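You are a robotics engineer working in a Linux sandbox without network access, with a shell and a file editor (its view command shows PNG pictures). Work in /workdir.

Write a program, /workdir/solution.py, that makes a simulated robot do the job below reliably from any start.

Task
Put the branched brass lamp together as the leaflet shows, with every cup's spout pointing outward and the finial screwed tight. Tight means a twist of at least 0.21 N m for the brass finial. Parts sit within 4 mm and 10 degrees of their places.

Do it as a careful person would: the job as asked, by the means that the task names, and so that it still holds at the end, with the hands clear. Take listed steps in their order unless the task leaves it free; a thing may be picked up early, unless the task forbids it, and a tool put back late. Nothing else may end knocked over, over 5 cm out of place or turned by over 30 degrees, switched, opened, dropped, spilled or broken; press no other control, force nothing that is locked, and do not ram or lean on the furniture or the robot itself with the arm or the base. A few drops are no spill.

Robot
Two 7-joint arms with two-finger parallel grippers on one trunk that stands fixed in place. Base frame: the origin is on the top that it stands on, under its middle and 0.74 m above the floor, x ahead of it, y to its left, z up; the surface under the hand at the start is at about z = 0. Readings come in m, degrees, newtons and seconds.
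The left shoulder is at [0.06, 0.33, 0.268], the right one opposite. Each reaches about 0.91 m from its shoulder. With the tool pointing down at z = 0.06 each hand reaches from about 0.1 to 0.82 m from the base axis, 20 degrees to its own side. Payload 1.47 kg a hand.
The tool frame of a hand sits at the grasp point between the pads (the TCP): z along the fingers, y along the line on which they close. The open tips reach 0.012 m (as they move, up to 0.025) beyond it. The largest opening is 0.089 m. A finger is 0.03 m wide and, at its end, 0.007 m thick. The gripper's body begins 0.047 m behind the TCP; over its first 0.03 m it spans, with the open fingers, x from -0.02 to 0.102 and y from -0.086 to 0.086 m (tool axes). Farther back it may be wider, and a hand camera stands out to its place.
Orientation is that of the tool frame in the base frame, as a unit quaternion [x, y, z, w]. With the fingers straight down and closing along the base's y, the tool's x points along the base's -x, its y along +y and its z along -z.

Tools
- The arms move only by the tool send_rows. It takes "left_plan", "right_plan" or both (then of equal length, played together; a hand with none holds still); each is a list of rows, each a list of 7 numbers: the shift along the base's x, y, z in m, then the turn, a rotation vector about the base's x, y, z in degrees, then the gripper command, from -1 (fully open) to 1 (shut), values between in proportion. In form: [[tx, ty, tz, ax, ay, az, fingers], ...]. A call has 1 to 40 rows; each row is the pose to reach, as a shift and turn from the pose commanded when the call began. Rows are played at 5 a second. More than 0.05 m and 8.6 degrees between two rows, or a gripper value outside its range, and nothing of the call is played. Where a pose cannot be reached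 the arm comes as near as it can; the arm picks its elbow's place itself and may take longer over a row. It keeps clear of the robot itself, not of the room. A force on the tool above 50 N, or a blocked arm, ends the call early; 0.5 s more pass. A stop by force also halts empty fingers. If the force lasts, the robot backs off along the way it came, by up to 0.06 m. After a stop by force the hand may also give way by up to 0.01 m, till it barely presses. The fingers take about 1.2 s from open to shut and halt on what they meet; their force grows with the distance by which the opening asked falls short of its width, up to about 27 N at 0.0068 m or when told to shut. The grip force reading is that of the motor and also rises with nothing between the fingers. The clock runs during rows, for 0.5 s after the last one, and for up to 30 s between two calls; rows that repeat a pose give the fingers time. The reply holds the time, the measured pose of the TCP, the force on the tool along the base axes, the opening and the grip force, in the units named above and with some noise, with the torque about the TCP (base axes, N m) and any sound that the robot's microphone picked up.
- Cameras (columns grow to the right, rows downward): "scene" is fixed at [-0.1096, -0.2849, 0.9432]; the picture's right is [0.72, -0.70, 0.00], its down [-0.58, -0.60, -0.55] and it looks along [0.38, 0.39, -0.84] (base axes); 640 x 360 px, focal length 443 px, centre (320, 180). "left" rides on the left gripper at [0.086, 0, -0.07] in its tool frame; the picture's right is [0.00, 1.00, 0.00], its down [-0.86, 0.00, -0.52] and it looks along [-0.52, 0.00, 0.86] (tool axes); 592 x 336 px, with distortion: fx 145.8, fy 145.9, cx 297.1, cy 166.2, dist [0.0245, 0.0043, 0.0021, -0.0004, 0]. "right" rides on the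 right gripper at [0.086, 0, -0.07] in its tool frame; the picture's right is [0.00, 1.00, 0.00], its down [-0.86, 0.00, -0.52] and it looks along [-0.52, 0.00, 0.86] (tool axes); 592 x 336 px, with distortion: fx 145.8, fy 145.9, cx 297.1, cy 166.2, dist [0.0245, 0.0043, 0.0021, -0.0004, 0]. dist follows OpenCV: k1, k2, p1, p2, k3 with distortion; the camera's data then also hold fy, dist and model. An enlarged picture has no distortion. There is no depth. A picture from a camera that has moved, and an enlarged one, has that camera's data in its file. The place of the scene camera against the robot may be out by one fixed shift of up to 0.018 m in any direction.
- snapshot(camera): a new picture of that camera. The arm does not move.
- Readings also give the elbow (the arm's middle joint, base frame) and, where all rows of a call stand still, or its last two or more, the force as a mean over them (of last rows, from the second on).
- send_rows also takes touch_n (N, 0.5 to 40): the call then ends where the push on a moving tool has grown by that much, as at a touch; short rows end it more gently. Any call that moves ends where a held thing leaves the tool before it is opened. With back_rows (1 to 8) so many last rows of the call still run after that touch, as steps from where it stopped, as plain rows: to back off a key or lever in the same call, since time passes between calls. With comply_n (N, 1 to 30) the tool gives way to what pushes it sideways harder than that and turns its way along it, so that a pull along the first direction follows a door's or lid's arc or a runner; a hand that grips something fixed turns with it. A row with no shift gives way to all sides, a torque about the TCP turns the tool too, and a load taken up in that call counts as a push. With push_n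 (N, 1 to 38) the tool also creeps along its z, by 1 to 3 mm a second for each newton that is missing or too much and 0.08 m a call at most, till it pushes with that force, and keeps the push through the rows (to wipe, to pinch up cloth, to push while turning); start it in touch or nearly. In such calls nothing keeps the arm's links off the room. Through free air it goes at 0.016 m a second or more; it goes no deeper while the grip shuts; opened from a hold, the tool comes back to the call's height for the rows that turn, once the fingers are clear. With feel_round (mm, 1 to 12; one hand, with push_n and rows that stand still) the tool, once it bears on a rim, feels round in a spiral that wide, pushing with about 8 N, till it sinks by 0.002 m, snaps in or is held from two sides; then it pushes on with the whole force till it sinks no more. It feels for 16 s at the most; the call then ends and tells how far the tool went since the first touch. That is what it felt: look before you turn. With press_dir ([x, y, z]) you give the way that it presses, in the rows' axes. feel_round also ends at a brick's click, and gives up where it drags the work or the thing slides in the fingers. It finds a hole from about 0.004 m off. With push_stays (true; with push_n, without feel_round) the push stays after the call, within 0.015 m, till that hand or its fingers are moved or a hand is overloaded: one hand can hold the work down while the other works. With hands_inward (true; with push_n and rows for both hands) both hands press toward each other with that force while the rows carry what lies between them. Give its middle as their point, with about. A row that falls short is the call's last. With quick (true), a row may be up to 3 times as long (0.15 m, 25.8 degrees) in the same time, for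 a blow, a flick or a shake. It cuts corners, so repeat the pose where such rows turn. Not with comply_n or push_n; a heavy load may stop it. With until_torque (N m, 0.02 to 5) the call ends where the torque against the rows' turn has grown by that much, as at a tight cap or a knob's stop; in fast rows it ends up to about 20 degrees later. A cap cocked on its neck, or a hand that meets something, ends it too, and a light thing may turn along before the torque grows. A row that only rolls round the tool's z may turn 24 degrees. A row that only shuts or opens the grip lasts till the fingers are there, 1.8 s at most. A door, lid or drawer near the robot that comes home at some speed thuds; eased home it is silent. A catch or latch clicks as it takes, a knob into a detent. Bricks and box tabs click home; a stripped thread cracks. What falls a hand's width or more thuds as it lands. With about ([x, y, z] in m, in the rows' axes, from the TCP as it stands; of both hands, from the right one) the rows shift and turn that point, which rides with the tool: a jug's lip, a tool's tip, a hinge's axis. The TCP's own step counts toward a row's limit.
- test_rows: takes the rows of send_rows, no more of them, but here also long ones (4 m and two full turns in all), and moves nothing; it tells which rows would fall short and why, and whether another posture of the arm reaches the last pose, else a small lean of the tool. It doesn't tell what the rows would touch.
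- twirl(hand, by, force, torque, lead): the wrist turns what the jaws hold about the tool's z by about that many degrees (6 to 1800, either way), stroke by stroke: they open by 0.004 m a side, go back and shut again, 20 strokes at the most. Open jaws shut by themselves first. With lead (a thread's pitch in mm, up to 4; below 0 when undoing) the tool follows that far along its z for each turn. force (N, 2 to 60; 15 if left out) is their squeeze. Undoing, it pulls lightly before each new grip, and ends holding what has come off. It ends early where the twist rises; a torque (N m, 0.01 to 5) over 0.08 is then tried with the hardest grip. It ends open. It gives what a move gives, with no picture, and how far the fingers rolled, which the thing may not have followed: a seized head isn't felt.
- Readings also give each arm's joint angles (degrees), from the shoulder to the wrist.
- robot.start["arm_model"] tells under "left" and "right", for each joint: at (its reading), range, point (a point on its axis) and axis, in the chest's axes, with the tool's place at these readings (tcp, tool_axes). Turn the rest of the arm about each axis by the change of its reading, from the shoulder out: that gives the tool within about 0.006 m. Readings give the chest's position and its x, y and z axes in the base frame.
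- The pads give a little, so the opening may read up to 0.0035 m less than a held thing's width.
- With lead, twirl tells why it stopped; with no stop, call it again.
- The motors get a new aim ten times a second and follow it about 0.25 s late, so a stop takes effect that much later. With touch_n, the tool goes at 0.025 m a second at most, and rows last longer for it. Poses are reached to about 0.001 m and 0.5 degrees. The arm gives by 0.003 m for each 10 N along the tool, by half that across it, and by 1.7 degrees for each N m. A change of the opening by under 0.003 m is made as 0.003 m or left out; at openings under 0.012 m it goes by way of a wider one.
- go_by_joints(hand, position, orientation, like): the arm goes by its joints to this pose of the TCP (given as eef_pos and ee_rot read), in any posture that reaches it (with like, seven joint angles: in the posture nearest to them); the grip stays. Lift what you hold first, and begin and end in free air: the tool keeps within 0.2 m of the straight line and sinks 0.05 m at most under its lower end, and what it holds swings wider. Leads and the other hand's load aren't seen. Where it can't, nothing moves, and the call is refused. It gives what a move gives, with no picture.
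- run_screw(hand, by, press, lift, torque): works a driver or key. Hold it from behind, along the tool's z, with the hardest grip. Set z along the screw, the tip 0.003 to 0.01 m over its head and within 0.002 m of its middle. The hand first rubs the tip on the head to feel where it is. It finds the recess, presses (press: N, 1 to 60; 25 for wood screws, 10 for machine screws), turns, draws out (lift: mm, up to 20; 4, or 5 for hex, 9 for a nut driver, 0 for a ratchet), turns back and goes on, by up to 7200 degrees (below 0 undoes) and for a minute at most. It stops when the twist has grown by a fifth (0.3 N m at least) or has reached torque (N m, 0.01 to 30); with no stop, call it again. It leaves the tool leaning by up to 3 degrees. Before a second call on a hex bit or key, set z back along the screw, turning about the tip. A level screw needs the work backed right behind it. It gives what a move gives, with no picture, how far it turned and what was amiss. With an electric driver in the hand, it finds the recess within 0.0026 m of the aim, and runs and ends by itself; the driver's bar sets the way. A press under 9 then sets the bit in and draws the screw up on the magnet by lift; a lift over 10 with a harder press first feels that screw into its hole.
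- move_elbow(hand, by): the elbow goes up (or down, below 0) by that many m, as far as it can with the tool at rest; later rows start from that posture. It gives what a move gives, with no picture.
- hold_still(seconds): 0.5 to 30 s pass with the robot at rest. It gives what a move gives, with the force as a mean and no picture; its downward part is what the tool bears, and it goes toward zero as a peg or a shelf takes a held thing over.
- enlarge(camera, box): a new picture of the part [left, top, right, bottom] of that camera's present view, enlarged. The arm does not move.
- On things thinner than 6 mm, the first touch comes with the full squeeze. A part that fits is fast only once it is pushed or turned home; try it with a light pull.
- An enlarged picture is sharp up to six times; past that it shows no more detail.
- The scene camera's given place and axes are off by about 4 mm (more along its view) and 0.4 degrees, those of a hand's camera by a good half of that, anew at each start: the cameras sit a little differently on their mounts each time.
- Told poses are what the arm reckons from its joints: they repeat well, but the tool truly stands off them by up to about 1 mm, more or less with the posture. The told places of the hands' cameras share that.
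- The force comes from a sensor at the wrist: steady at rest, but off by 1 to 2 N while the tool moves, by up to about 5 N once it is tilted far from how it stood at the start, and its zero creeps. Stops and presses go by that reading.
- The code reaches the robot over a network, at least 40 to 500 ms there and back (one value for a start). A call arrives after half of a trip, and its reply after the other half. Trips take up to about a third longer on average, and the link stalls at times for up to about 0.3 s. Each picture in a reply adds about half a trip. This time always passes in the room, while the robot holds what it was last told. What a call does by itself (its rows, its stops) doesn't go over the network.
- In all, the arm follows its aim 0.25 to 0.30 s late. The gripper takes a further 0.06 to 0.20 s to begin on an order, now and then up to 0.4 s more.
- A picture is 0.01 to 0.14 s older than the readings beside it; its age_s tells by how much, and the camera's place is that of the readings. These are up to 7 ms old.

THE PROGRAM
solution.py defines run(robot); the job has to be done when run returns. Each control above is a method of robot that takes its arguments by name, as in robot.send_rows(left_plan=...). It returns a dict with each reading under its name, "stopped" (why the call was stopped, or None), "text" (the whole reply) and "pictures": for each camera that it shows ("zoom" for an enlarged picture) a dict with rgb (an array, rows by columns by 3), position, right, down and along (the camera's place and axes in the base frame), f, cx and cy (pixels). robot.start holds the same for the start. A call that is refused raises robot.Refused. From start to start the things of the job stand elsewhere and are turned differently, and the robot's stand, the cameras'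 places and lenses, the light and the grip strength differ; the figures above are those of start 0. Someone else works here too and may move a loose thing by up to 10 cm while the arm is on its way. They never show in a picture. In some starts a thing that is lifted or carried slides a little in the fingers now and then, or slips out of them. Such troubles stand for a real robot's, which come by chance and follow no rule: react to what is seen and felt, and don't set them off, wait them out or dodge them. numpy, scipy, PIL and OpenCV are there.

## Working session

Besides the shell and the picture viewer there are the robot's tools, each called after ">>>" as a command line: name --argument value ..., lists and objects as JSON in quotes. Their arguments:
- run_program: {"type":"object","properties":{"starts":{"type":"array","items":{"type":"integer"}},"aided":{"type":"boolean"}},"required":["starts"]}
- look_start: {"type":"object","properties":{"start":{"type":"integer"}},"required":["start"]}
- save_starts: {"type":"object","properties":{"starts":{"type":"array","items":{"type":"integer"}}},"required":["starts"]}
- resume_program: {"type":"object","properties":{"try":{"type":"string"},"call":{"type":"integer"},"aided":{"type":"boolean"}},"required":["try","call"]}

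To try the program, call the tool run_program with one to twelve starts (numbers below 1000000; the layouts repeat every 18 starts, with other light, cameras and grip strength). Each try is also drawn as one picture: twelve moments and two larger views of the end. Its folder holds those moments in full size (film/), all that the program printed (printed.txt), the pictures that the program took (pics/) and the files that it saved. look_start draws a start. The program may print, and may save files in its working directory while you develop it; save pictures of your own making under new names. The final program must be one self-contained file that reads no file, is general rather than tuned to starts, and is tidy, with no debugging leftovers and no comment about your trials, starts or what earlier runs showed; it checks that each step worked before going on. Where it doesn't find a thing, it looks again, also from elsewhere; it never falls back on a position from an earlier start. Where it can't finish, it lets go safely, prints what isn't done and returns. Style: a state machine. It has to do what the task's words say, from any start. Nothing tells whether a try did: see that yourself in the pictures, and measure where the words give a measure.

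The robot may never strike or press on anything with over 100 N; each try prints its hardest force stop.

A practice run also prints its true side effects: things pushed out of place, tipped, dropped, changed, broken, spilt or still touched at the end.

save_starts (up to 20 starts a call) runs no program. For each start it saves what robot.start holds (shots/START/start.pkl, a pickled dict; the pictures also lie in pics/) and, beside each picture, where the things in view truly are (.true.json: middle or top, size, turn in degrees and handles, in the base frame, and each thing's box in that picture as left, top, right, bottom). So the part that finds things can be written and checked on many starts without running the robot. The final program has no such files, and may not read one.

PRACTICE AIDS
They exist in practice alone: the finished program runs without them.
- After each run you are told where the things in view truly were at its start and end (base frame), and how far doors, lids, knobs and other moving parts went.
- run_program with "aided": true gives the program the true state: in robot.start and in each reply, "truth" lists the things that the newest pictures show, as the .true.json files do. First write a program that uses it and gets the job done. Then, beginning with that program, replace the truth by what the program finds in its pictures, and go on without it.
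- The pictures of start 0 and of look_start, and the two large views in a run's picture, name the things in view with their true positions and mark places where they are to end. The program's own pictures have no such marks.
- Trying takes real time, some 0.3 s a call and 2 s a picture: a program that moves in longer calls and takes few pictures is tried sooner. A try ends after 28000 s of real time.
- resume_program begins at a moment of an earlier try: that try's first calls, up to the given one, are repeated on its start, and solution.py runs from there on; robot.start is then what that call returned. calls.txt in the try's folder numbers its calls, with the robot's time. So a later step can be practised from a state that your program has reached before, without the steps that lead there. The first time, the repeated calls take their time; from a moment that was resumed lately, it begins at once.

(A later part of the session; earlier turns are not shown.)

>>> run_program --starts '[0,5,7,11,12,15]'

```text
start 0: the program ran to its end; ended at 1123 s after 938 calls; force stops 0; side effects: none; picture: runs/016_start0/film.png
truly, at the start (base frame, m): brass lamp foot middle [0.304, 0.119, 0.118], turned -111.0 degrees; thick brass stem middle [0.435, 0.32, 0.029], turned -90.0 degrees; brass hub middle [0.438, 0.415, 0.014], turned -90.0 degrees; slim brass stem middle [0.438, 0.505, 0.034], turned -90.0 degrees; wide brass ring middle [0.33, 0.312, 0.011], turned -90.0 degrees; brass oil dish middle [0.422, -0.1, 0.016], turned -90.0 degrees; small brass bead middle [0.438, -0.205, 0.012], turned -90.0 degrees; oil cup middle [0.26, -0.145, 0.02], turned 0.0 degrees; lamp arm middle [0.44, -0.018, 0.018], turned 178.0 degrees; oil cup middle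 [0.26, -0.072, 0.02], turned 0.0 degrees; lamp arm middle [0.337, -0.279, 0.035], turned 84.0 degrees; oil cup middle [0.327, -0.11, 0.02], turned 0.0 degrees; lamp arm middle [0.458, 0.229, 0.018], turned -109.0 degrees; oil cup middle [0.26, 0.385, 0.02], turned 0.0 degrees; lamp arm middle [0.348, 0.614, 0.009], turned -39.0 degrees; oil cup middle [0.26, 0.312, 0.02], turned 0.0 degrees
truly, at the end (base frame, m): brass lamp foot middle [0.304, 0.118, 0.118], turned -111.0 degrees; thick brass stem middle [0.304, 0.118, 0.065], turned 177.0 degrees; brass hub middle [0.303, 0.118, 0.1], turned -90.0 degrees; slim brass stem middle [0.303, 0.119, 0.14], turned -90.0 degrees; wide brass ring middle [0.33, 0.312, 0.011], turned -90.0 degrees; brass oil dish middle [0.422, -0.1, 0.016], turned -90.0 degrees; small brass bead middle [0.438, -0.205, 0.012], turned -90.0 degrees; lamp arm middle [0.153, -0.107, 0.009], turned -89.0 degrees; oil cup middle [0.26, -0.145, 0.02], turned 0.0 degrees; lamp arm middle [0.249, 0.087, 0.116], turned -150.0 degrees; oil cup middle [0.26, -0.072, 0.02], turned 0.0 degrees; lamp arm middle [0.303, 0.181, 0.116], turned 90.0 degrees; oil cup middle [0.327, -0.11, 0.02], turned 0.0 degrees; lamp arm middle [0.303, 0.056, 0.116], turned -90.0 degrees; oil cup middle [0.26, 0.385, 0.02], turned 0.0 degrees; lamp arm middle [0.357, 0.087, 0.116], turned -30.0 degrees
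pick: the arm slipped
Not done: 1 x arm not fitted, 6 x cup not fitted, 1 x ring not fitted, 1 x dish not fitted, 1 x bead not fitted, 1 x finial not fitted, finial not screwed tight

start 5: the program ran to its end; ended at 1320 s after 973 calls; force stops 0; side effects: none; picture: runs/016_start5/film.png
truly, at the start (base frame, m): brass lamp foot middle [0.308, 0.04, 0.118], turned -70.0 degrees; thick brass stem middle [0.434, 0.265, 0.029], turned -88.0 degrees; brass hub middle [0.434, 0.36, 0.014], turned -88.0 degrees; slim brass stem middle [0.431, 0.45, 0.034], turned -88.0 degrees; wide brass ring middle [0.33, 0.253, 0.011], turned -88.0 degrees; brass oil dish middle [0.422, -0.15, 0.016], turned -90.0 degrees; small brass bead middle [0.438, -0.255, 0.012], turned -90.0 degrees; lamp arm middle [0.536, -0.283, 0.018], turned 128.0 degrees; oil cup middle [0.26, -0.195, 0.02], turned 0.0 degrees; lamp arm middle [0.247, -0.304, 0.025], turned 58.0 degrees; oil cup middle [0.26, -0.122, 0.02], turned 0.0 degrees; lamp arm middle [0.438, -0.007, 0.018], turned -92.0 degrees; oil cup middle [0.327, -0.16, 0.02], turned 0.0 degrees; lamp arm middle [0.284, 0.511, 0.018], turned 2.0 degrees; oil cup middle [0.257, 0.324, 0.02], turned 2.0 degrees; lamp arm middle [0.418, 0.548, 0.018], turned -53.0 degrees
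truly, at the end (base frame, m): brass lamp foot middle [0.308, 0.039, 0.118], turned -70.0 degrees; thick brass stem middle [0.308, 0.039, 0.065], turned 4.0 degrees; brass hub middle [0.308, 0.039, 0.1], turned -91.0 degrees; slim brass stem middle [0.308, 0.039, 0.14], turned -90.0 degrees; wide brass ring middle [0.309, 0.039, 0.177], turned -151.0 degrees; brass oil dish middle [0.309, 0.04, 0.196], turned -96.0 degrees; small brass bead middle [0.309, 0.04, 0.216], turned -60.0 degrees; lamp arm middle [0.308, 0.102, 0.116], turned 89.0 degrees; oil cup middle [0.397, -0.013, 0.139], turned -29.0 degrees; lamp arm middle [0.362, 0.07, 0.116], turned 29.0 degrees; oil cup middle [0.398, 0.09, 0.139], turned 30.0 degrees; lamp arm middle [0.307, -0.023, 0.116], turned -91.0 degrees; oil cup middle [0.309, 0.143, 0.139], turned 89.0 degrees; lamp arm middle [0.361, 0.008, 0.116], turned -31.0 degrees; oil cup middle [0.218, 0.092, 0.139], turned 150.0 degrees; lamp arm middle [0.254, 0.071, 0.116], turned 149.0 degrees
plug: the cup does not come to rest at its place
plug: the cup does not come to rest at its place
inspect: the right hand cannot reach its goal
The lamp is put together and its finial is tight.

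start 7: the program ran to its end; ended at 1169 s after 1093 calls; force stops 0; side effects: none; picture: runs/016_start7/film.png
truly, at the start (base frame, m): brass lamp foot middle [0.357, 0.094, 0.118], turned -85.0 degrees; thick brass stem middle [0.435, 0.27, 0.029], turned -90.0 degrees; brass hub middle [0.438, 0.365, 0.014], turned -90.0 degrees; slim brass stem middle [0.438, 0.455, 0.034], turned -90.0 degrees; wide brass ring middle [0.33, 0.262, 0.011], turned -90.0 degrees; brass oil dish middle [0.398, -0.115, 0.016], turned -81.0 degrees; small brass bead middle [0.431, -0.216, 0.012], turned -81.0 degrees; lamp arm middle [0.267, -0.284, 0.034], turned -81.0 degrees; oil cup middle [0.246, -0.185, 0.02], turned 9.0 degrees; lamp arm middle [0.316, -0.276, 0.034], turned -81.0 degrees; oil cup middle [0.234, -0.113, 0.02], turned 9.0 degrees; lamp arm middle [0.52, -0.221, 0.009], turned -100.0 degrees; oil cup middle [0.306, -0.14, 0.02], turned 9.0 degrees; lamp arm middle [0.267, 0.471, 0.035], turned -93.0 degrees; oil cup middle [0.26, 0.335, 0.02], turned 0.0 degrees; lamp arm middle [0.176, 0.451, 0.018], turned -131.0 degrees
truly, at the end (base frame, m): brass lamp foot middle [0.357, 0.094, 0.118], turned -85.0 degrees; thick brass stem middle [0.357, 0.094, 0.065], turned -58.0 degrees; brass hub middle [0.357, 0.094, 0.1], turned -59.0 degrees; slim brass stem middle [0.357, 0.094, 0.14], turned -103.0 degrees; wide brass ring middle [0.33, 0.262, 0.011], turned -90.0 degrees; brass oil dish middle [0.398, -0.115, 0.016], turned -81.0 degrees; small brass bead middle [0.431, -0.216, 0.012], turned -81.0 degrees; lamp arm middle [0.42, 0.095, 0.116], turned 1.0 degrees; oil cup middle [0.266, -0.142, 0.02], turned -84.0 degrees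; lamp arm middle [0.389, 0.04, 0.116], turned -59.0 degrees; oil cup middle [0.408, 0.184, 0.139], turned 62.0 degrees; lamp arm middle [0.325, 0.147, 0.116], turned 121.0 degrees; oil cup middle [0.304, 0.182, 0.139], turned 121.0 degrees; lamp arm middle [0.327, 0.039, 0.116], turned -119.0 degrees; oil cup middle [0.307, 0.003, 0.139], turned -121.0 degrees; lamp arm middle [0.295, 0.092, 0.116], turned -179.0 degrees
thread: the hub does not come to rest at its place
pick: the cup slipped
choose: no way was found to take the cup
choose: no way was found to take the cup
choose: no way was found to take the cup
choose: no way was found to take the cup
Not done: 1 x cup not fitted, 1 x ring not fitted, 1 x dish not fitted, 1 x bead not fitted, 1 x finial not fitted, finial not screwed tight

start 11: the program ran to its end; ended at 745 s after 832 calls; force stops 0; side effects: none; picture: runs/016_start11/film.png
truly, at the start (base frame, m): brass lamp foot middle [0.361, 0.054, 0.118], turned -54.0 degrees; thick brass stem middle [0.422, 0.244, 0.029], turned -93.0 degrees; brass hub middle [0.429, 0.339, 0.014], turned -93.0 degrees; slim brass stem middle [0.434, 0.429, 0.034], turned -93.0 degrees; wide brass ring middle [0.316, 0.242, 0.011], turned -93.0 degrees; brass oil dish middle [0.415, -0.133, 0.016], turned -86.0 degrees; small brass bead middle [0.438, -0.237, 0.012], turned -86.0 degrees; lamp arm middle [0.282, -0.366, 0.018], turned 1.0 degrees; oil cup middle [0.257, -0.189, 0.02], turned 4.0 degrees; lamp arm middle [0.436, -0.362, 0.022], turned -164.0 degrees; oil cup middle [0.252, -0.116, 0.02], turned 4.0 degrees; lamp arm middle [0.279, -0.286, 0.016], turned 168.0 degrees; oil cup middle [0.321, -0.149, 0.02], turned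 4.0 degrees; lamp arm middle [0.181, 0.448, 0.019], turned 169.0 degrees; oil cup middle [0.25, 0.318, 0.02], turned -3.0 degrees; lamp arm middle [0.376, 0.532, 0.018], turned -132.0 degrees
truly, at the end (base frame, m): brass lamp foot middle [0.361, 0.054, 0.118], turned -54.0 degrees; thick brass stem middle [0.361, 0.055, 0.065], turned -35.0 degrees; brass hub middle [0.361, 0.054, 0.1], turned -76.0 degrees; slim brass stem middle [0.361, 0.055, 0.14], turned -94.0 degrees; wide brass ring middle [0.316, 0.242, 0.011], turned -93.0 degrees; brass oil dish middle [0.415, -0.133, 0.016], turned -86.0 degrees; small brass bead middle [0.438, -0.237, 0.012], turned -86.0 degrees; lamp arm middle [0.345, 0.115, 0.116], turned 104.0 degrees; oil cup middle [0.257, -0.189, 0.02], turned 4.0 degrees; lamp arm middle [0.376, -0.006, 0.116], turned -76.0 degrees; oil cup middle [0.252, -0.116, 0.02], turned 4.0 degrees; lamp arm middle [0.279, -0.286, 0.016], turned 168.0 degrees; oil cup middle [0.321, -0.149, 0.02], turned 4.0 degrees; lamp arm middle [0.421, 0.037, 0.116], turned -16.0 degrees; oil cup middle [0.25, 0.318, 0.02], turned -3.0 degrees; lamp arm middle [0.316, 0.011, 0.116], turned -136.0 degrees
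choose: no way was found to take the arm
choose: no way was found to take the arm
choose: no way was found to take the arm
choose: no way was found to take the arm
choose: no way was found to take the arm
Not done: 1 x arm not fitted, 6 x cup not fitted, 1 x ring not fitted, 1 x dish not fitted, 1 x bead not fitted, 1 x finial not fitted, finial not screwed tight

start 12: the program ran to its end; ended at 1228 s after 914 calls; force stops 0; side effects: none; picture: runs/016_start12/film.png
truly, at the start (base frame, m): brass lamp foot middle [0.336, 0.062, 0.118], turned -86.0 degrees; thick brass stem middle [0.432, 0.257, 0.029], turned -88.0 degrees; brass hub middle [0.432, 0.352, 0.014], turned -88.0 degrees; slim brass stem middle [0.43, 0.442, 0.034], turned -88.0 degrees; wide brass ring middle [0.327, 0.246, 0.011], turned -88.0 degrees; brass oil dish middle [0.422, -0.15, 0.016], turned -90.0 degrees; small brass bead middle [0.438, -0.255, 0.012], turned -90.0 degrees; lamp arm middle [0.26, -0.345, 0.03], turned 75.0 degrees; oil cup middle [0.26, -0.195, 0.02], turned 0.0 degrees; lamp arm middle [0.315, -0.297, 0.034], turned -90.0 degrees; oil cup middle [0.26, -0.122, 0.02], turned 0.0 degrees; lamp arm middle [0.172, -0.272, 0.009], turned -16.0 degrees; oil cup middle [0.327, -0.16, 0.02], turned 0.0 degrees; lamp arm middle [0.293, 0.509, 0.011], turned 64.0 degrees; oil cup middle [0.255, 0.317, 0.02], turned 2.0 degrees; lamp arm middle [0.414, 0.522, 0.019], turned 122.0 degrees
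truly, at the end (base frame, m): brass lamp foot middle [0.336, 0.062, 0.118], turned -86.0 degrees; thick brass stem middle [0.336, 0.061, 0.065], turned -93.0 degrees; brass hub middle [0.336, 0.062, 0.1], turned -63.0 degrees; slim brass stem middle [0.337, 0.062, 0.14], turned -85.0 degrees; wide brass ring middle [0.327, 0.246, 0.011], turned -88.0 degrees; brass oil dish middle [0.422, -0.15, 0.016], turned -90.0 degrees; small brass bead middle [0.438, -0.255, 0.012], turned -90.0 degrees; lamp arm middle [0.37, 0.114, 0.116], turned 57.0 degrees; oil cup middle [0.26, -0.195, 0.02], turned 0.0 degrees; lamp arm middle [0.364, 0.006, 0.116], turned -63.0 degrees; oil cup middle [0.26, -0.122, 0.02], turned 0.0 degrees; lamp arm middle [0.172, -0.272, 0.009], turned -16.0 degrees; oil cup middle [0.327, -0.16, 0.02], turned 0.0 degrees; lamp arm middle [0.398, 0.059, 0.116], turned -3.0 degrees; oil cup middle [0.255, 0.317, 0.02], turned 2.0 degrees; lamp arm middle [0.302, 0.009, 0.116], turned -123.0 degrees
thread: the hub does not come to rest at its place
the hub is not where it was put
choose: no way was found to take the arm
choose: no way was found to take the arm
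choose: no way was found to take the arm
choose: no way was found to take the arm
choose: no way was found to take the arm
Not done: 1 x arm not fitted, 6 x cup not fitted, 1 x ring not fitted, 1 x dish not fitted, 1 x bead not fitted, 1 x finial not fitted, finial not screwed tight

start 15: the program ran to its end; ended at 1872 s after 1667 calls; force stops 0; side effects: none; picture: runs/016_start15/film.png
truly, at the start (base frame, m): brass lamp foot middle [0.324, 0.037, 0.118], turned -85.0 degrees; thick brass stem middle [0.435, 0.22, 0.029], turned -90.0 degrees; brass hub middle [0.438, 0.315, 0.014], turned -90.0 degrees; slim brass stem middle [0.438, 0.405, 0.034], turned -90.0 degrees; wide brass ring middle [0.33, 0.212, 0.011], turned -90.0 degrees; brass oil dish middle [0.421, -0.194, 0.016], turned -100.0 degrees; small brass bead middle [0.419, -0.3, 0.012], turned -100.0 degrees; lamp arm middle [0.244, -0.319, 0.024], turned 106.0 degrees; oil cup middle [0.254, -0.211, 0.02], turned -10.0 degrees; lamp arm middle [0.395, -0.425, 0.019], turned -165.0 degrees; oil cup middle [0.266, -0.139, 0.02], turned -10.0 degrees; lamp arm middle [0.49, -0.358, 0.018], turned 123.0 degrees; oil cup middle [0.326, -0.188, 0.02], turned -10.0 degrees; lamp arm middle [0.182, 0.221, 0.018], turned 75.0 degrees; oil cup middle [0.26, 0.285, 0.02], turned 0.0 degrees; lamp arm middle [0.228, 0.449, 0.014], turned -32.0 degrees
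truly, at the end (base frame, m): brass lamp foot middle [0.324, 0.037, 0.118], turned -85.0 degrees; thick brass stem middle [0.324, 0.037, 0.065], turned 1.0 degrees; brass hub middle [0.324, 0.037, 0.1], turned -75.0 degrees; slim brass stem middle [0.324, 0.038, 0.14], turned -93.0 degrees; wide brass ring middle [0.325, 0.037, 0.177], turned -169.0 degrees; brass oil dish middle [0.324, 0.038, 0.196], turned -105.0 degrees; small brass bead middle [0.324, 0.038, 0.216], turned -86.0 degrees; lamp arm middle [0.341, -0.023, 0.116], turned -75.0 degrees; oil cup middle [0.224, 0.063, 0.139], turned 165.0 degrees; lamp arm middle [0.385, 0.021, 0.116], turned -15.0 degrees; oil cup middle [0.425, 0.01, 0.139], turned -14.0 degrees; lamp arm middle [0.308, 0.097, 0.116], turned 105.0 degrees; oil cup middle [0.397, 0.111, 0.139], turned 45.0 degrees; lamp arm middle [0.368, 0.081, 0.116], turned 45.0 degrees; oil cup middle [0.297, 0.137, 0.139], turned 106.0 degrees; lamp arm middle [0.28, -0.007, 0.116], turned -135.0 degrees
pick: the slim stem is not where it was
plug: the arm is not seen in the fingers
plug: the arm does not come to rest at its place
plug: the cup does not come to rest at its place
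let_go: the cup sits askew
pick: the ring slipped
inspect: the right hand cannot reach its goal
inspect: the right hand cannot reach its goal
inspect: the right hand cannot reach its goal
inspect: the right hand cannot reach its goal
inspect: the right hand cannot reach its goal
The lamp is put together and its finial is tight.
```

```bash
cd /workdir && grep -E '^ *[0-9]+\.[0-9] #' runs/016_start0/log.txt | grep -E 'STATE|PRINT' | cut -c1-200 | tail -n +14
```

```text
 202.0 #174 STATE carry left slim stem 3 cpu 0.5 
 207.1 #176 STATE thread left slim stem 3 cpu 0.1 price 0.6 lean 40 az 1 q [ 27.   7.  -0. 121.  17.  88.  21.]
 223.9 #188 STATE let_go left slim stem 3 cpu 0.2 
 226.9 #191 STATE choose left slim stem 4 cpu 0.1 
 226.9 #191 STATE pick left arm 4 cpu 0.3 price 1.0 lean -0 az -19 q [ 23.   9.  -1. 141. -11.  31.  13.] at [455.2 224.4  16. ] tilt 6 hold 0
 241.7 #201 STATE carry left arm 4 cpu 0.4 
 246.1 #203 STATE plug left arm 4 cpu 0.1 price 0.3 lean 0 az 0 q [ 52.  -9.   0. 141.   0.  48.  52.]
 258.1 #219 STATE let_go left arm 4 cpu 0.5 
 261.8 #222 STATE choose left arm 5 cpu 0.1 
 261.8 #222 STATE pick left arm 5 cpu 0.3 price 0.5 lean 20 az -90 q [ 56.  27.  -3. 113. -20.  54. -25.] at [436.9 -16.4  18.3] tilt 6 hold 0
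 274.8 #231 STATE carry left arm 5 cpu 0.3 
 279.1 #233 STATE plug left arm 5 cpu 0.1 price 0.3 lean 20 az -59 q [ 59.  -8.   0. 138.  -0.  70.  -1.]
 291.7 #251 STATE let_go left arm 5 cpu 0.6 
 295.0 #254 STATE choose left arm 6 cpu 0.1 
 295.0 #254 STATE pick right arm 6 cpu 0.1 price 0.6 lean 19 az -7 q [ 14.  -1.  -0. 147.   5.  53.  16.] at [ 335.7 -280.8   34.9] tilt 3 hold 0
 323.2 #268 STATE carry right arm 6 cpu 0.4 
 329.5 #271 STATE plug right arm 6 cpu 0.1 price 0.2 lean 20 az 0 q [57. 38.  3. 77. 16. 76. 54.]
 343.5 #288 STATE let_go right arm 6 cpu 0.5 
 346.7 #291 STATE choose right arm 7 cpu 0.1 
 346.7 #291 STATE pick left arm 7 cpu 1.0 price 5.8 lean 38 az 174 q [-58.  19.   6. 135.  74.  35.  53.] at [423.7 597.6  14.2] tilt 89 hold 0
 371.5 #305 STATE carry left arm 7 cpu 0.4 
 371.5 #305 STATE set_down left arm 7 cpu 0.0 
 388.1 #321 STATE choose left arm 7 cpu 2.4 
 388.1 #321 STATE pick left arm 7 cpu 0.1 price 0.8 lean 20 az -2 q [-61.  -0.  -0. 151. -20.  47. -46.] at [153.7 563.3  17.4] tilt 7 hold 0
 402.5 #330 STATE carry left arm 7 cpu 0.2 
 409.7 #333 STATE plug left arm 7 cpu 0.2 price 0.2 lean 20 az -60 q [ 33.   0.   0. 129. -10.  69. -22.]
 424.7 #352 STATE let_go left arm 7 cpu 0.6 
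 427.6 #355 STATE choose left arm 8 cpu 0.1 
 427.6 #355 STATE pick left arm 8 cpu 0.9 price 5.4 lean 40 az 46 q [-45.  41.   1.  93.   6.  86.   1.] at [347.5 615.6   9. ] tilt 90 hold 0
 442.0 #365 STATE carry left arm 8 cpu 0.3 
 442.0 #365 STATE set_down left arm 8 cpu 0.0 
 458.2 #379 STATE choose left arm 8 cpu 2.4 
 458.2 #379 STATE pick left arm 8 cpu 0.1 price 1.0 lean 20 az -2 q [-60.  -2.  -0. 153. -20.  47. -45.] at [153.  553.3  17.7] tilt 7 hold 0
 472.2 #388 STATE carry left arm 8 cpu 0.2 
 481.2 #392 STATE plug left arm 8 cpu 0.2 price 0.2 lean 20 az -120 q [ 48.   1.  -0. 131. -23.  58. -58.]
 494.3 #410 STATE let_go left arm 8 cpu 0.6 
 497.4 #413 STATE choose left arm 9 cpu 0.1 
 497.4 #413 STATE pick right arm 9 cpu 2.8 price 7.4 lean 35 az -18 q [ -5.  -8.  -1. 165.  20.  58.  -1.] at [ 237.8 -292.1   14.2] tilt 98 hold 2
 525.3 #430 STATE carry right arm 9 cpu 0.5 
 525.3 #430 STATE set_down right arm 9 cpu 0.0 
 540.0 #446 STATE choose right arm 9 cpu 1.5 
 540.0 #446 STATE pick left arm 9 cpu 4.1 price 1.7 lean 0 az -31 q [ 77.  20.   2. 129.   7.  28.  42.] at [ 153.8 -106.9    9.6] tilt 90 hold 0
 574.4 #462 STATE carry left arm 9 cpu 0.4 
 574.4 #462 STATE set_down left arm 9 cpu 0.0 
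 587.7 #476 STATE choose left arm 9 cpu 3.1 
 587.7 #476 STATE pick left arm 9 cpu 3.5 price 2.0 lean 0 az -30 q [ 77.  18.   2. 131.   7.  27.  42.] at [153.5 -96.5   7.8] tilt 90 hold 0
 600.4 #484 STATE carry left arm 9 cpu 0.2 
 600.4 #484 STATE set_down left arm 9 cpu 0.0 
 613.8 #498 STATE choose left arm 9 cpu 3.0 
 613.8 #498 STATE pick left arm 9 cpu 3.6 price 2.1 lean 0 az -30 q [ 77.  18.   2. 131.   7.  27.  42.] at [152.5 -96.5   7.6] tilt 90 hold 0
 627.0 #506 STATE carry left arm 9 cpu 0.2 
 627.0 #506 STATE set_down left arm 9 cpu 0.0 
 640.5 #520 STATE choose left arm 9 cpu 3.0 
 640.5 #520 STATE pick left arm 9 cpu 3.7 price 2.0 lean 0 az -31 q [ 77.  19.   2. 131.   7.  27.  41.] at [154.  -97.3   7.8] tilt 90 hold 0
 653.2 #528 STATE carry left arm 9 cpu 0.3 
 653.2 #528 STATE set_down left arm 9 cpu 0.0 
 666.7 #542 STATE choose left arm 9 cpu 3.0 
 666.7 #542 STATE pick left arm 9 cpu 3.5 price 2.0 lean 0 az -31 q [ 76.  19.   2. 131.   7.  27.  41.] at [153.8 -96.9   7.8] tilt 90 hold 0
 680.0 #550 STATE carry left arm 9 cpu 0.2 
 680.0 #550 STATE set_down left arm 9 cpu 0.0 
 693.4 #564 STATE choose left arm 9 cpu 3.1 
 693.4 #564 STATE pick left arm 9 cpu 3.6 price 2.1 lean 0 az -30 q [ 77.  18.   2. 132.   7.  27.  42.] at [153.1 -96.1   7.6] tilt 90 hold 0
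 706.5 #572 STATE carry left arm 9 cpu 0.2 
 706.5 #572 STATE set_down left arm 9 cpu 0.0 
 719.9 #586 STATE choose left arm 9 cpu 3.0 
 719.9 #586 STATE pick left arm 9 cpu 3.5 price 2.1 lean 0 az -30 q [ 76.  18.   2. 131.   7.  27.  42.] at [153.8 -96.2   7.6] tilt 90 hold 0
 733.0 #594 STATE carry left arm 9 cpu 0.3 
 733.0 #594 STATE set_down left arm 9 cpu 0.0 
 746.9 #608 STATE choose left arm 9 cpu 3.2 
 746.9 #608 STATE pick left arm 9 cpu 3.7 price 2.1 lean 0 az -30 q [ 77.  20.   2. 129.   6.  28.  43.] at [ 153.2 -105.8    7.6] tilt 90 hold 0
 760.1 #616 STATE carry left arm 9 cpu 0.2 
 760.1 #616 STATE set_down left arm 9 cpu 0.0 
 774.0 #630 STATE choose left arm 9 cpu 3.2 
 774.0 #630 STATE pick left arm 9 cpu 3.5 price 2.1 lean 0 az -30 q [ 77.  20.   1. 129.   6.  28.  43.] at [ 152.7 -105.2    7.5] tilt 90 hold 0
 786.9 #638 STATE carry left arm 9 cpu 0.2 
 786.9 #638 STATE set_down left arm 9 cpu 0.0 
 800.4 #652 STATE choose left arm 9 cpu 3.1 
 800.4 #652 STATE pick left arm 9 cpu 3.5 price 1.9 lean 0 az -30 q [ 77.  20.   2. 129.   6.  28.  43.] at [ 153.8 -105.9    7.8] tilt 90 hold 0
 813.4 #660 STATE carry left arm 9 cpu 0.2 
 813.4 #660 STATE set_down left arm 9 cpu 0.0 
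 827.1 #674 STATE choose left arm 9 cpu 3.0 
 827.1 #674 STATE pick left arm 9 cpu 3.5 price 1.9 lean 0 az -29 q [ 77.  20.   2. 129.   6.  28.  43.] at [ 153.  -106.7    7.9] tilt 90 hold 0
 839.8 #682 STATE carry left arm 9 cpu 0.2 
 839.8 #682 STATE set_down left arm 9 cpu 0.0 
 853.3 #696 STATE choose left arm 9 cpu 3.1 
 853.3 #696 STATE pick left arm 9 cpu 3.5 price 2.0 lean 0 az -30 q [ 77.  20.   2. 129.   6.  28.  43.] at [ 153.  -106.9    7.8] tilt 90 hold 0
 866.1 #704 STATE carry left arm 9 cpu 0.2 
 866.1 #704 STATE set_down left arm 9 cpu 0.0 
 879.8 #718 STATE choose left arm 9 cpu 3.1 
 879.8 #718 STATE pick left arm 9 cpu 3.4 price 2.1 lean 0 az -30 q [ 77.  20.   1. 129.   6.  28.  43.] at [ 153.4 -106.8    7.5] tilt 90 hold 0
 892.4 #725 PRINT pick: the arm slipped
 892.4 #725 STATE recover left arm 9 cpu 0.2 
 898.6 #728 STATE survey left arm 9 cpu 0.0 
 944.0 #812 STATE choose left arm 9 cpu 7.0 
 944.0 #812 STATE pick left arm 9 cpu 3.2 price 1.7 lean 1 az -86 q [ 78.  17.   1. 131.   8.  33. -13.] at [161.6 -94.2   8.9] tilt 91 hold 0
 977.5 #828 STATE carry left arm 9 cpu 0.5 
 977.5 #828 STATE set_down left arm 9 cpu 0.0 
 994.5 #842 STATE choose left arm 9 cpu 3.2 
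 994.5 #842 STATE pick left arm 9 cpu 3.6 price 2.0 lean 0 az 0 q [ 76.  19.   1. 131.   3.  25.  74.] at [ 152.5 -106.4    8. ] tilt 90 hold 0
1007.2 #850 STATE carry left arm 9 cpu 0.3 
1007.2 #850 STATE set_down left arm 9 cpu 0.0 
1020.7 #864 STATE choose left arm 9 cpu 2.9 
1020.7 #864 STATE pick left arm 9 cpu 3.6 price 2.0 lean 0 az 1 q [ 76.  19.   1. 131.   3.  25.  75.] at [ 152.9 -106.2    8. ] tilt 90 hold 0
1033.8 #872 STATE carry left arm 9 cpu 0.2 
1033.8 #872 STATE set_down left arm 9 cpu 0.0 
1047.7 #886 STATE choose left arm 9 cpu 3.2 
1047.7 #886 STATE pick left arm 9 cpu 3.6 price 2.1 lean 0 az 1 q [ 76.  19.   1. 131.   3.  25.  75.] at [ 152.4 -106.1    7.7] tilt 90 hold 0
1061.0 #894 STATE carry left arm 9 cpu 0.3 
1061.0 #894 STATE set_down left arm 9 cpu 0.0 
1074.7 #908 STATE choose left arm 9 cpu 3.1 
1074.7 #908 STATE pick left arm 9 cpu 3.6 price 2.1 lean 0 az 0 q [ 76.  19.   1. 131.   3.  25.  74.] at [ 153.  -105.7    7.7] tilt 90 hold 0
1087.9 #916 STATE carry left arm 9 cpu 0.2 
1087.9 #916 STATE set_down left arm 9 cpu 0.0 
1101.7 #930 STATE choose left arm 9 cpu 3.3 
1123.2 #938 PRINT Not done: 1 x arm not fitted, 6 x cup not fitted, 1 x ring not fitted, 1 x dish not fitted, 1 x bead not fitted, 1 x finial not fitted, finial not screwed tight
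```

View /workdir/runs/016_start0/film.png

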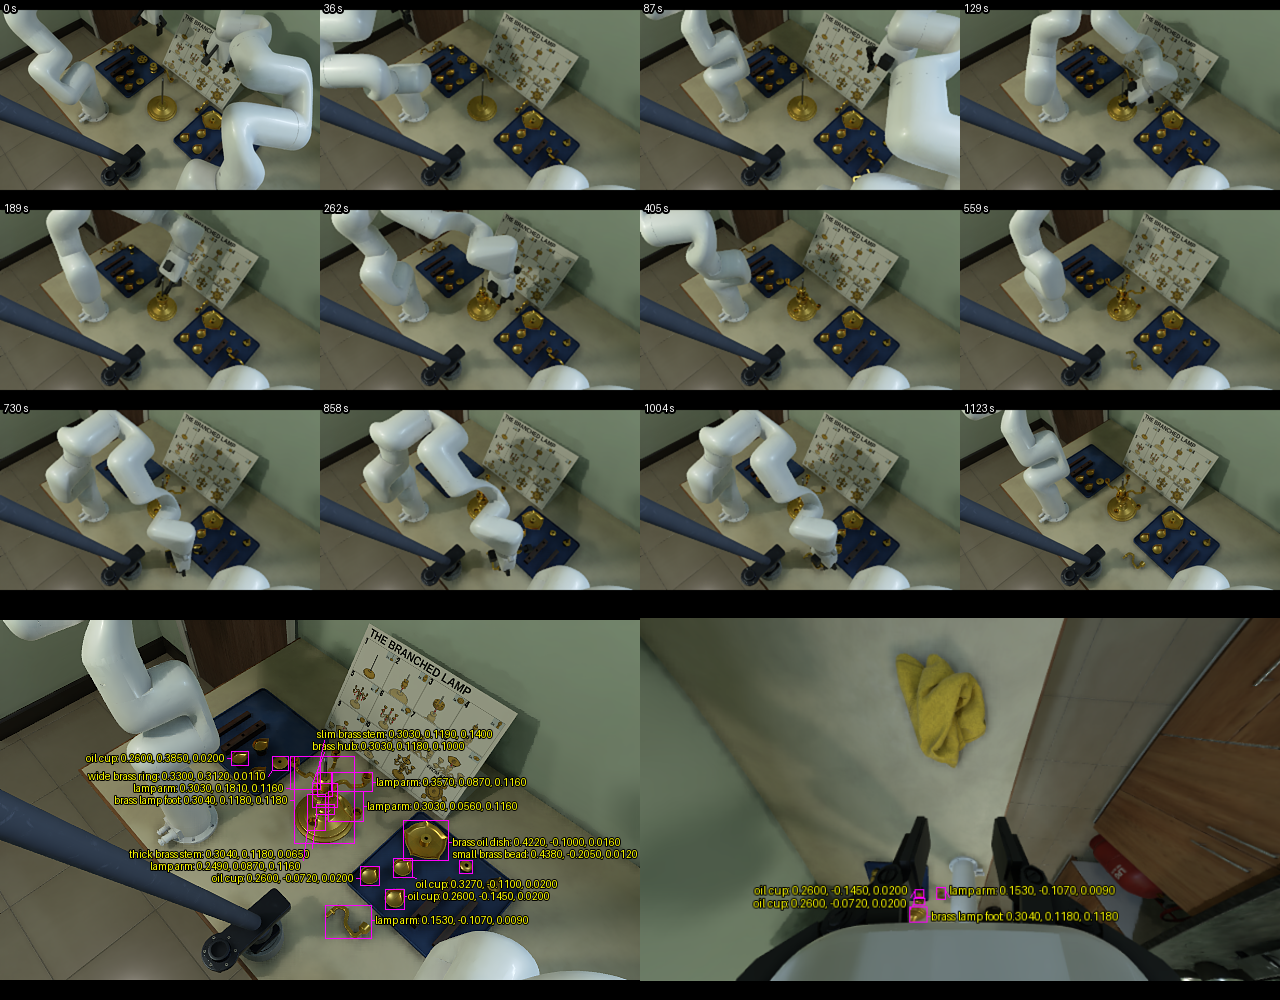

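```bash
cd /workdir && L(){ grep -E '^ *[0-9]+\.[0-9] #' runs/016_start$1/log.txt | cut -c1-230; }; for s in 7 12; do echo == $s; L $s | grep -B22 -A12 'hub does not come' ; done
```

```text
== 7
 129.7 #127    call send_rows {'touch_n': 3} [363.   87.2  76.6] F [0.2, 0.0, -4.5] M [0.08, 0.1, 0.04] w 0.0416 | row 3: TOUCH 
 131.0 #128    call send_rows {'touch_n': 3} [363.3  87.5  75.3] F [0.4, -1.1, -4.5] M [0.15, 0.1, 0.0] w 0.0416 | row 3: TOUCH 
 132.3 #129    call send_rows {'touch_n': 3} [363.2  87.4  73.3] F [0.3, -0.9, -4.3] M [0.1, 0.06, 0.0] w 0.0416 | row 3: TOUCH 
 133.3 #130    call send_rows {'touch_n': 3} [363.1  87.3  73.3] F [0.4, -0.9, -4.2] M [0.1, 0.07, 0.01] w 0.0416 | row 2: TOUCH 
 133.3 #130    seated off [-0.1  0.5 -0.2] [ 0.  -0.  -0.1] short 0.0 F [ 0.4 -0.9 -4.2] M [0.1  0.07 0.01]
 133.3 #130 STATE let_go left thick stem 1 cpu 0.2 
 136.6 #133    fit thick stem [14] found 0.99 n 177 [356.9  95.   64.6] moved [ 0.3 -0.5 -0.2] [-0.2 -0.1 -0.2]
 136.6 #133 STATE choose left thick stem 2 cpu 0.1 
 136.6 #133 STATE pick left hub 2 cpu 3.4 price 4.4 lean 40 az -1 q [ -3.  33.  -0. 107.  -3.  80.  -3.] at [437.5 366.9  13. ] tilt 0 hold 0
 149.5 #140    fit hub [15] found 0.98 n 252 [437.4 365.8  13.3] moved [-0.1 -1.2  0.3] [0.1 0.1 1. ]
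 149.5 #140    fit tray [15] found 0.89 n 169 [348.8 370.8  12.5] moved [-0.5 -1.4  0.4] [ 0.   0.1 -0. ]
 149.5 #140    fit slim stem [15] found 1.00 n 88 [437.9 455.6  33.5] moved [0.1 0.2 0.1] [ 0.1 -0.   0.5]
 157.9 #145    regard hub 16 found 0.96 n 135 grip [ 8.1 -0.1 17.3] moved [ 0.2 -0.1 -0.8] [ 0.1  0.1 -0.2] w 57.9
 157.9 #145 STATE carry left hub 2 cpu 0.6 
 164.7 #148 STATE thread left hub 2 cpu 0.2 price 1.7 lean 40 az -0 q [ 26.  20.   1. 112.  17.  85.  20.]
 166.8 #151    regard hub 17 found 0.97 n 223 grip [11.5 -0.1 23.2] moved [3.5 0.  5.9] [-0.1 -1.1  0.2] w 57.9
 168.6 #154    regard hub 18 found 0.96 n 223 grip [11.5 -0.1 23.2] moved [0. 0. 0.] [0. 0. 0.] w 57.9
 168.6 #154    fit tip of the rod [17, 18] found 0.84 n 184 [356.4  95.1 219.7] moved [-0.3 -0.  -0.8] [-0. -0.  0.]
 173.2 #157    entry off [-0.1 -0.1 -5.7] [-0.2  0.2 -0.1] short 0.3 F [-0.2 -0.8 -4.6] M [ 0.07  0.04 -0.04]
 180.6 #159    call send_rows {'touch_n': 3} [361.3  94.  131.9] F [-0.2, -0.6, -4.4] M [0.05, 0.03, -0.02] w 0.0579 | row 3: TOUCH 
 181.8 #160    call send_rows {'touch_n': 3} [362.3  93.7 131.5] F [-0.2, -0.5, -3.8] M [0.05, 0.0, -0.03] w 0.0579 | row 3: TOUCH 
 181.8 #160    seated off [ 0.5 -0.1  4.1] [0.1 0.1 0.2] short 0.0 F [-0.2 -0.5 -3.8] M [ 0.05  0.   -0.03]
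 181.8 #160 PRINT thread: the hub does not come to rest at its place
 181.8 #160 STATE recover left hub 2 cpu 0.2 
 183.4 #161    call hold_still {'seconds': 1} [362.2  93.6 131.6] F [-0.5, -0.6, -4.3] M [0.04, -0.03, -0.03] w 0.0579 |  
 186.9 #168    regard hub 19 found 0.94 n 225 grip [14.2 -0.1 27.4] moved [ 2.7 -0.   4.2] [0.2 0.1 0.1] w 57.9
 186.9 #168 STATE carry left hub 2 cpu 0.8 
 191.6 #170 STATE thread left hub 2 cpu 0.2 price 1.6 lean 39 az 30 q [ 20.  10.   1. 125.  30.  75.  35.]
 192.9 #173    regard hub 20 found 0.99 n 225 grip [14.5 -0.1 27.1] moved [ 0.3  0.  -0.3] [0.  0.1 0. ] w 57.9
 194.9 #176    regard hub 21 found 1.00 n 225 grip [14.3 -0.2 27.5] moved [-0.2 -0.1  0.3] [ 0.1 -0.   0.1] w 57.9
 194.9 #176    fit tip of the rod [20, 21] found 0.84 n 178 [356.5  94.8 219.9] moved [ 0.1 -0.2 -0.6] [-0. -0.  0.]
 199.6 #179    entry off [-0.8 -0.2 -5. ] [-0.   0.1 -0. ] short 1.0 F [-0.6 -0.3 -3.7] M [ 0.01 -0.08  0.02]
 207.8 #181    call send_rows {'touch_n': 3} [361.3  96.6 131.6] F [-0.9, -0.3, -3.6] M [0.01, -0.06, 0.02] w 0.0579 | row 6: TOUCH 
 208.9 #182    call send_rows {'touch_n': 3} [361.8  96.7 131.7] F [-0.5, -0.1, -3.0] M [0.03, -0.09, 0.01] w 0.0579 | row 3: TOUCH 
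 208.9 #182    seated off [ 0.  -0.2 -0.2] [-0.   0.1 -0. ] short 0.0 F [-0.5 -0.1 -3. ] M [ 0.03 -0.09  0.01]
== 12
 186.2 #127    round off [  0.   -0.  -81.9] [-0.2 -0.   0. ] short 3.8 F [ 0.   0.  -3.4] M [-0.04 -0.02  0.  ]
 193.8 #129    call send_rows {'touch_n': 3} [342.2  53.4  73.4] F [0.1, -0.1, -2.9] M [-0.06, -0.02, 0.02] w 0.0397 | row 5: TOUCH 
 195.2 #130    call send_rows {'touch_n': 3} [342.2  53.   73.4] F [0.1, 0.0, -2.9] M [-0.06, 0.0, 0.03] w 0.0397 | row 2: TOUCH 
 195.2 #130    seated off [-0.1 -0.6  0.4] [-0.3  0.   0.1] short 0.0 F [ 0.1  0.  -2.9] M [-0.06  0.    0.03]
 195.2 #130 STATE let_go left thick stem 1 cpu 0.2 
 199.1 #134    fit thick stem [14] found 0.93 n 175 [335.9  61.4  65.7] moved [ 0.2 -0.1  0.3] [ 0.3 -0.1 -0.3]
 199.1 #134 STATE choose left thick stem 2 cpu 0.1 
 199.1 #134 STATE pick left hub 2 cpu 4.2 price 4.7 lean 40 az -59 q [ 15.  23.  -3. 125. -30.  65. -26.] at [431.4 354.5  14.5] tilt 0 hold 0
 215.4 #141    fit hub [15] found 0.98 n 250 [431.1 353.   14.7] moved [-0.3 -1.5  0.2] [ 0.1  0.1 -0.1]
 215.4 #141    fit tray [15] found 0.90 n 173 [341.6 356.2  13.3] moved [-2.3 -1.  -0.1] [-0.1 -0.3 -0.7]
 215.4 #141    fit slim stem [15] found 0.88 n 105 [428.5 445.6  34. ] moved [ 0.2  0.9 -0.3] [-0.   0.  -0.1]
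 226.0 #146    regard hub 16 found 0.91 n 94 grip [ 8.  -0.1 15.9] moved [-0.1 -0.1  1. ] [ 0.3  0.7 -0. ] w 57.9
 226.0 #146 STATE carry left hub 2 cpu 0.6 
 233.4 #149 STATE thread left hub 2 cpu 0.2 price 1.6 lean 41 az 0 q [ 30.  20.   1. 112.  20.  84.  23.]
 235.0 #152    regard hub 17 found 0.91 n 116 grip [ 7.7  0.1 18.3] moved [-0.2  0.2  2.4] [-0.1  2.6  0.3] w 57.9
 238.3 #155    regard hub 18 found 0.91 n 116 grip [ 7.7  0.1 18.3] moved [ 0.  0. -0.] [-0.3 -0.  -0.1] w 57.9
 238.3 #155    fit tip of the rod [17, 18] found 0.89 n 188 [334.5  61.8 220.6] moved [-1.4 -0.1  0.1] [ 0. -0. -0.]
 244.9 #158    call send_rows {'touch_n': 2.5} [342.   61.8 262.3] F [0.5, 0.5, -3.7] M [-0.05, 0.07, 0.05] w 0.0579 | row 6: TOUCH 
 246.3 #159    call send_rows {'touch_n': 2.5} [342.   61.9 262.4] F [0.4, 0.7, -3.8] M [-0.07, 0.07, 0.07] w 0.0579 | row 2: TOUCH 
 246.3 #159    entry off [-0.4 -0.1 -3.5] [-0.1  0.   0. ] short 2.5 F [ 0.4  0.7 -3.8] M [-0.07  0.07  0.07]
 247.8 #160    call send_rows {'touch_n': 8} [341.8  61.9 262.2] F [0.6, 0.6, -3.8] M [-0.06, 0.1, 0.06] w 0.0579 | row 2: TOUCH 
 247.8 #160    seated off [ -0.6  -0.1 142.3] [-0.1  0.   0. ] short 0.0 F [ 0.6  0.6 -3.8] M [-0.06  0.1   0.06]
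 247.8 #160 PRINT thread: the hub does not come to rest at its place
 247.8 #160 STATE recover left hub 2 cpu 0.2 
 249.7 #161    call hold_still {'seconds': 1} [342.5  62.  262.4] F [0.5, 0.6, -3.7] M [-0.07, 0.08, 0.06] w 0.0579 |  
 253.3 #168    regard hub 19 found 0.93 n 118 grip [ 8.6  0.2 14.6] moved [ 0.9  0.1 -3.6] [-21.6  -4.2 -24.9] w 57.9
 253.3 #168 STATE carry left hub 2 cpu 0.7 
 261.3 #170 STATE thread left hub 2 cpu 0.2 price 2.5 lean 39 az -33 q [ 40.  24.   0. 105.   5.  90.   6.]
 263.0 #173    regard hub 20 found 0.92 n 118 grip [ 8.5  0.3 14.8] moved [-0.1  0.1  0.1] [0.9 0.2 0.9] w 57.9
 266.1 #176    regard hub 21 found 0.94 n 117 grip [ 8.5  0.3 14.8] moved [ 0. -0.  0.] [-0.3 -0.2  0.1] w 57.9
 266.1 #176    fit tip of the rod [20, 21] found 0.79 n 185 [335.2  62.2 220.6] moved [0.7 0.4 0.1] [ 0.  -0.1 -0. ]
 272.6 #179    entry off [ 0.3  0.  -5.6] [-0.2  0.1  0.1] short 0.4 F [ 0.2  0.3 -3.4] M [-0.03  0.02  0.04]
 281.1 #181    call send_rows {'touch_n': 3} [338.   60.8 118.5] F [0.3, 0.3, -3.1] M [-0.05, 0.02, 0.05] w 0.0579 | row 5: TOUCH 
 282.5 #182    call send_rows {'touch_n': 3} [338.   61.1 118.5] F [0.2, 0.5, -3.4] M [-0.06, 0.01, 0.06] w 0.0579 | row 2: TOUCH 
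 282.5 #182    seated off [-0.3  0.1  0.4] [-0.2  0.1  0.1] short 0.0 F [ 0.2  0.5 -3.4] M [-0.06  0.01  0.06]
```

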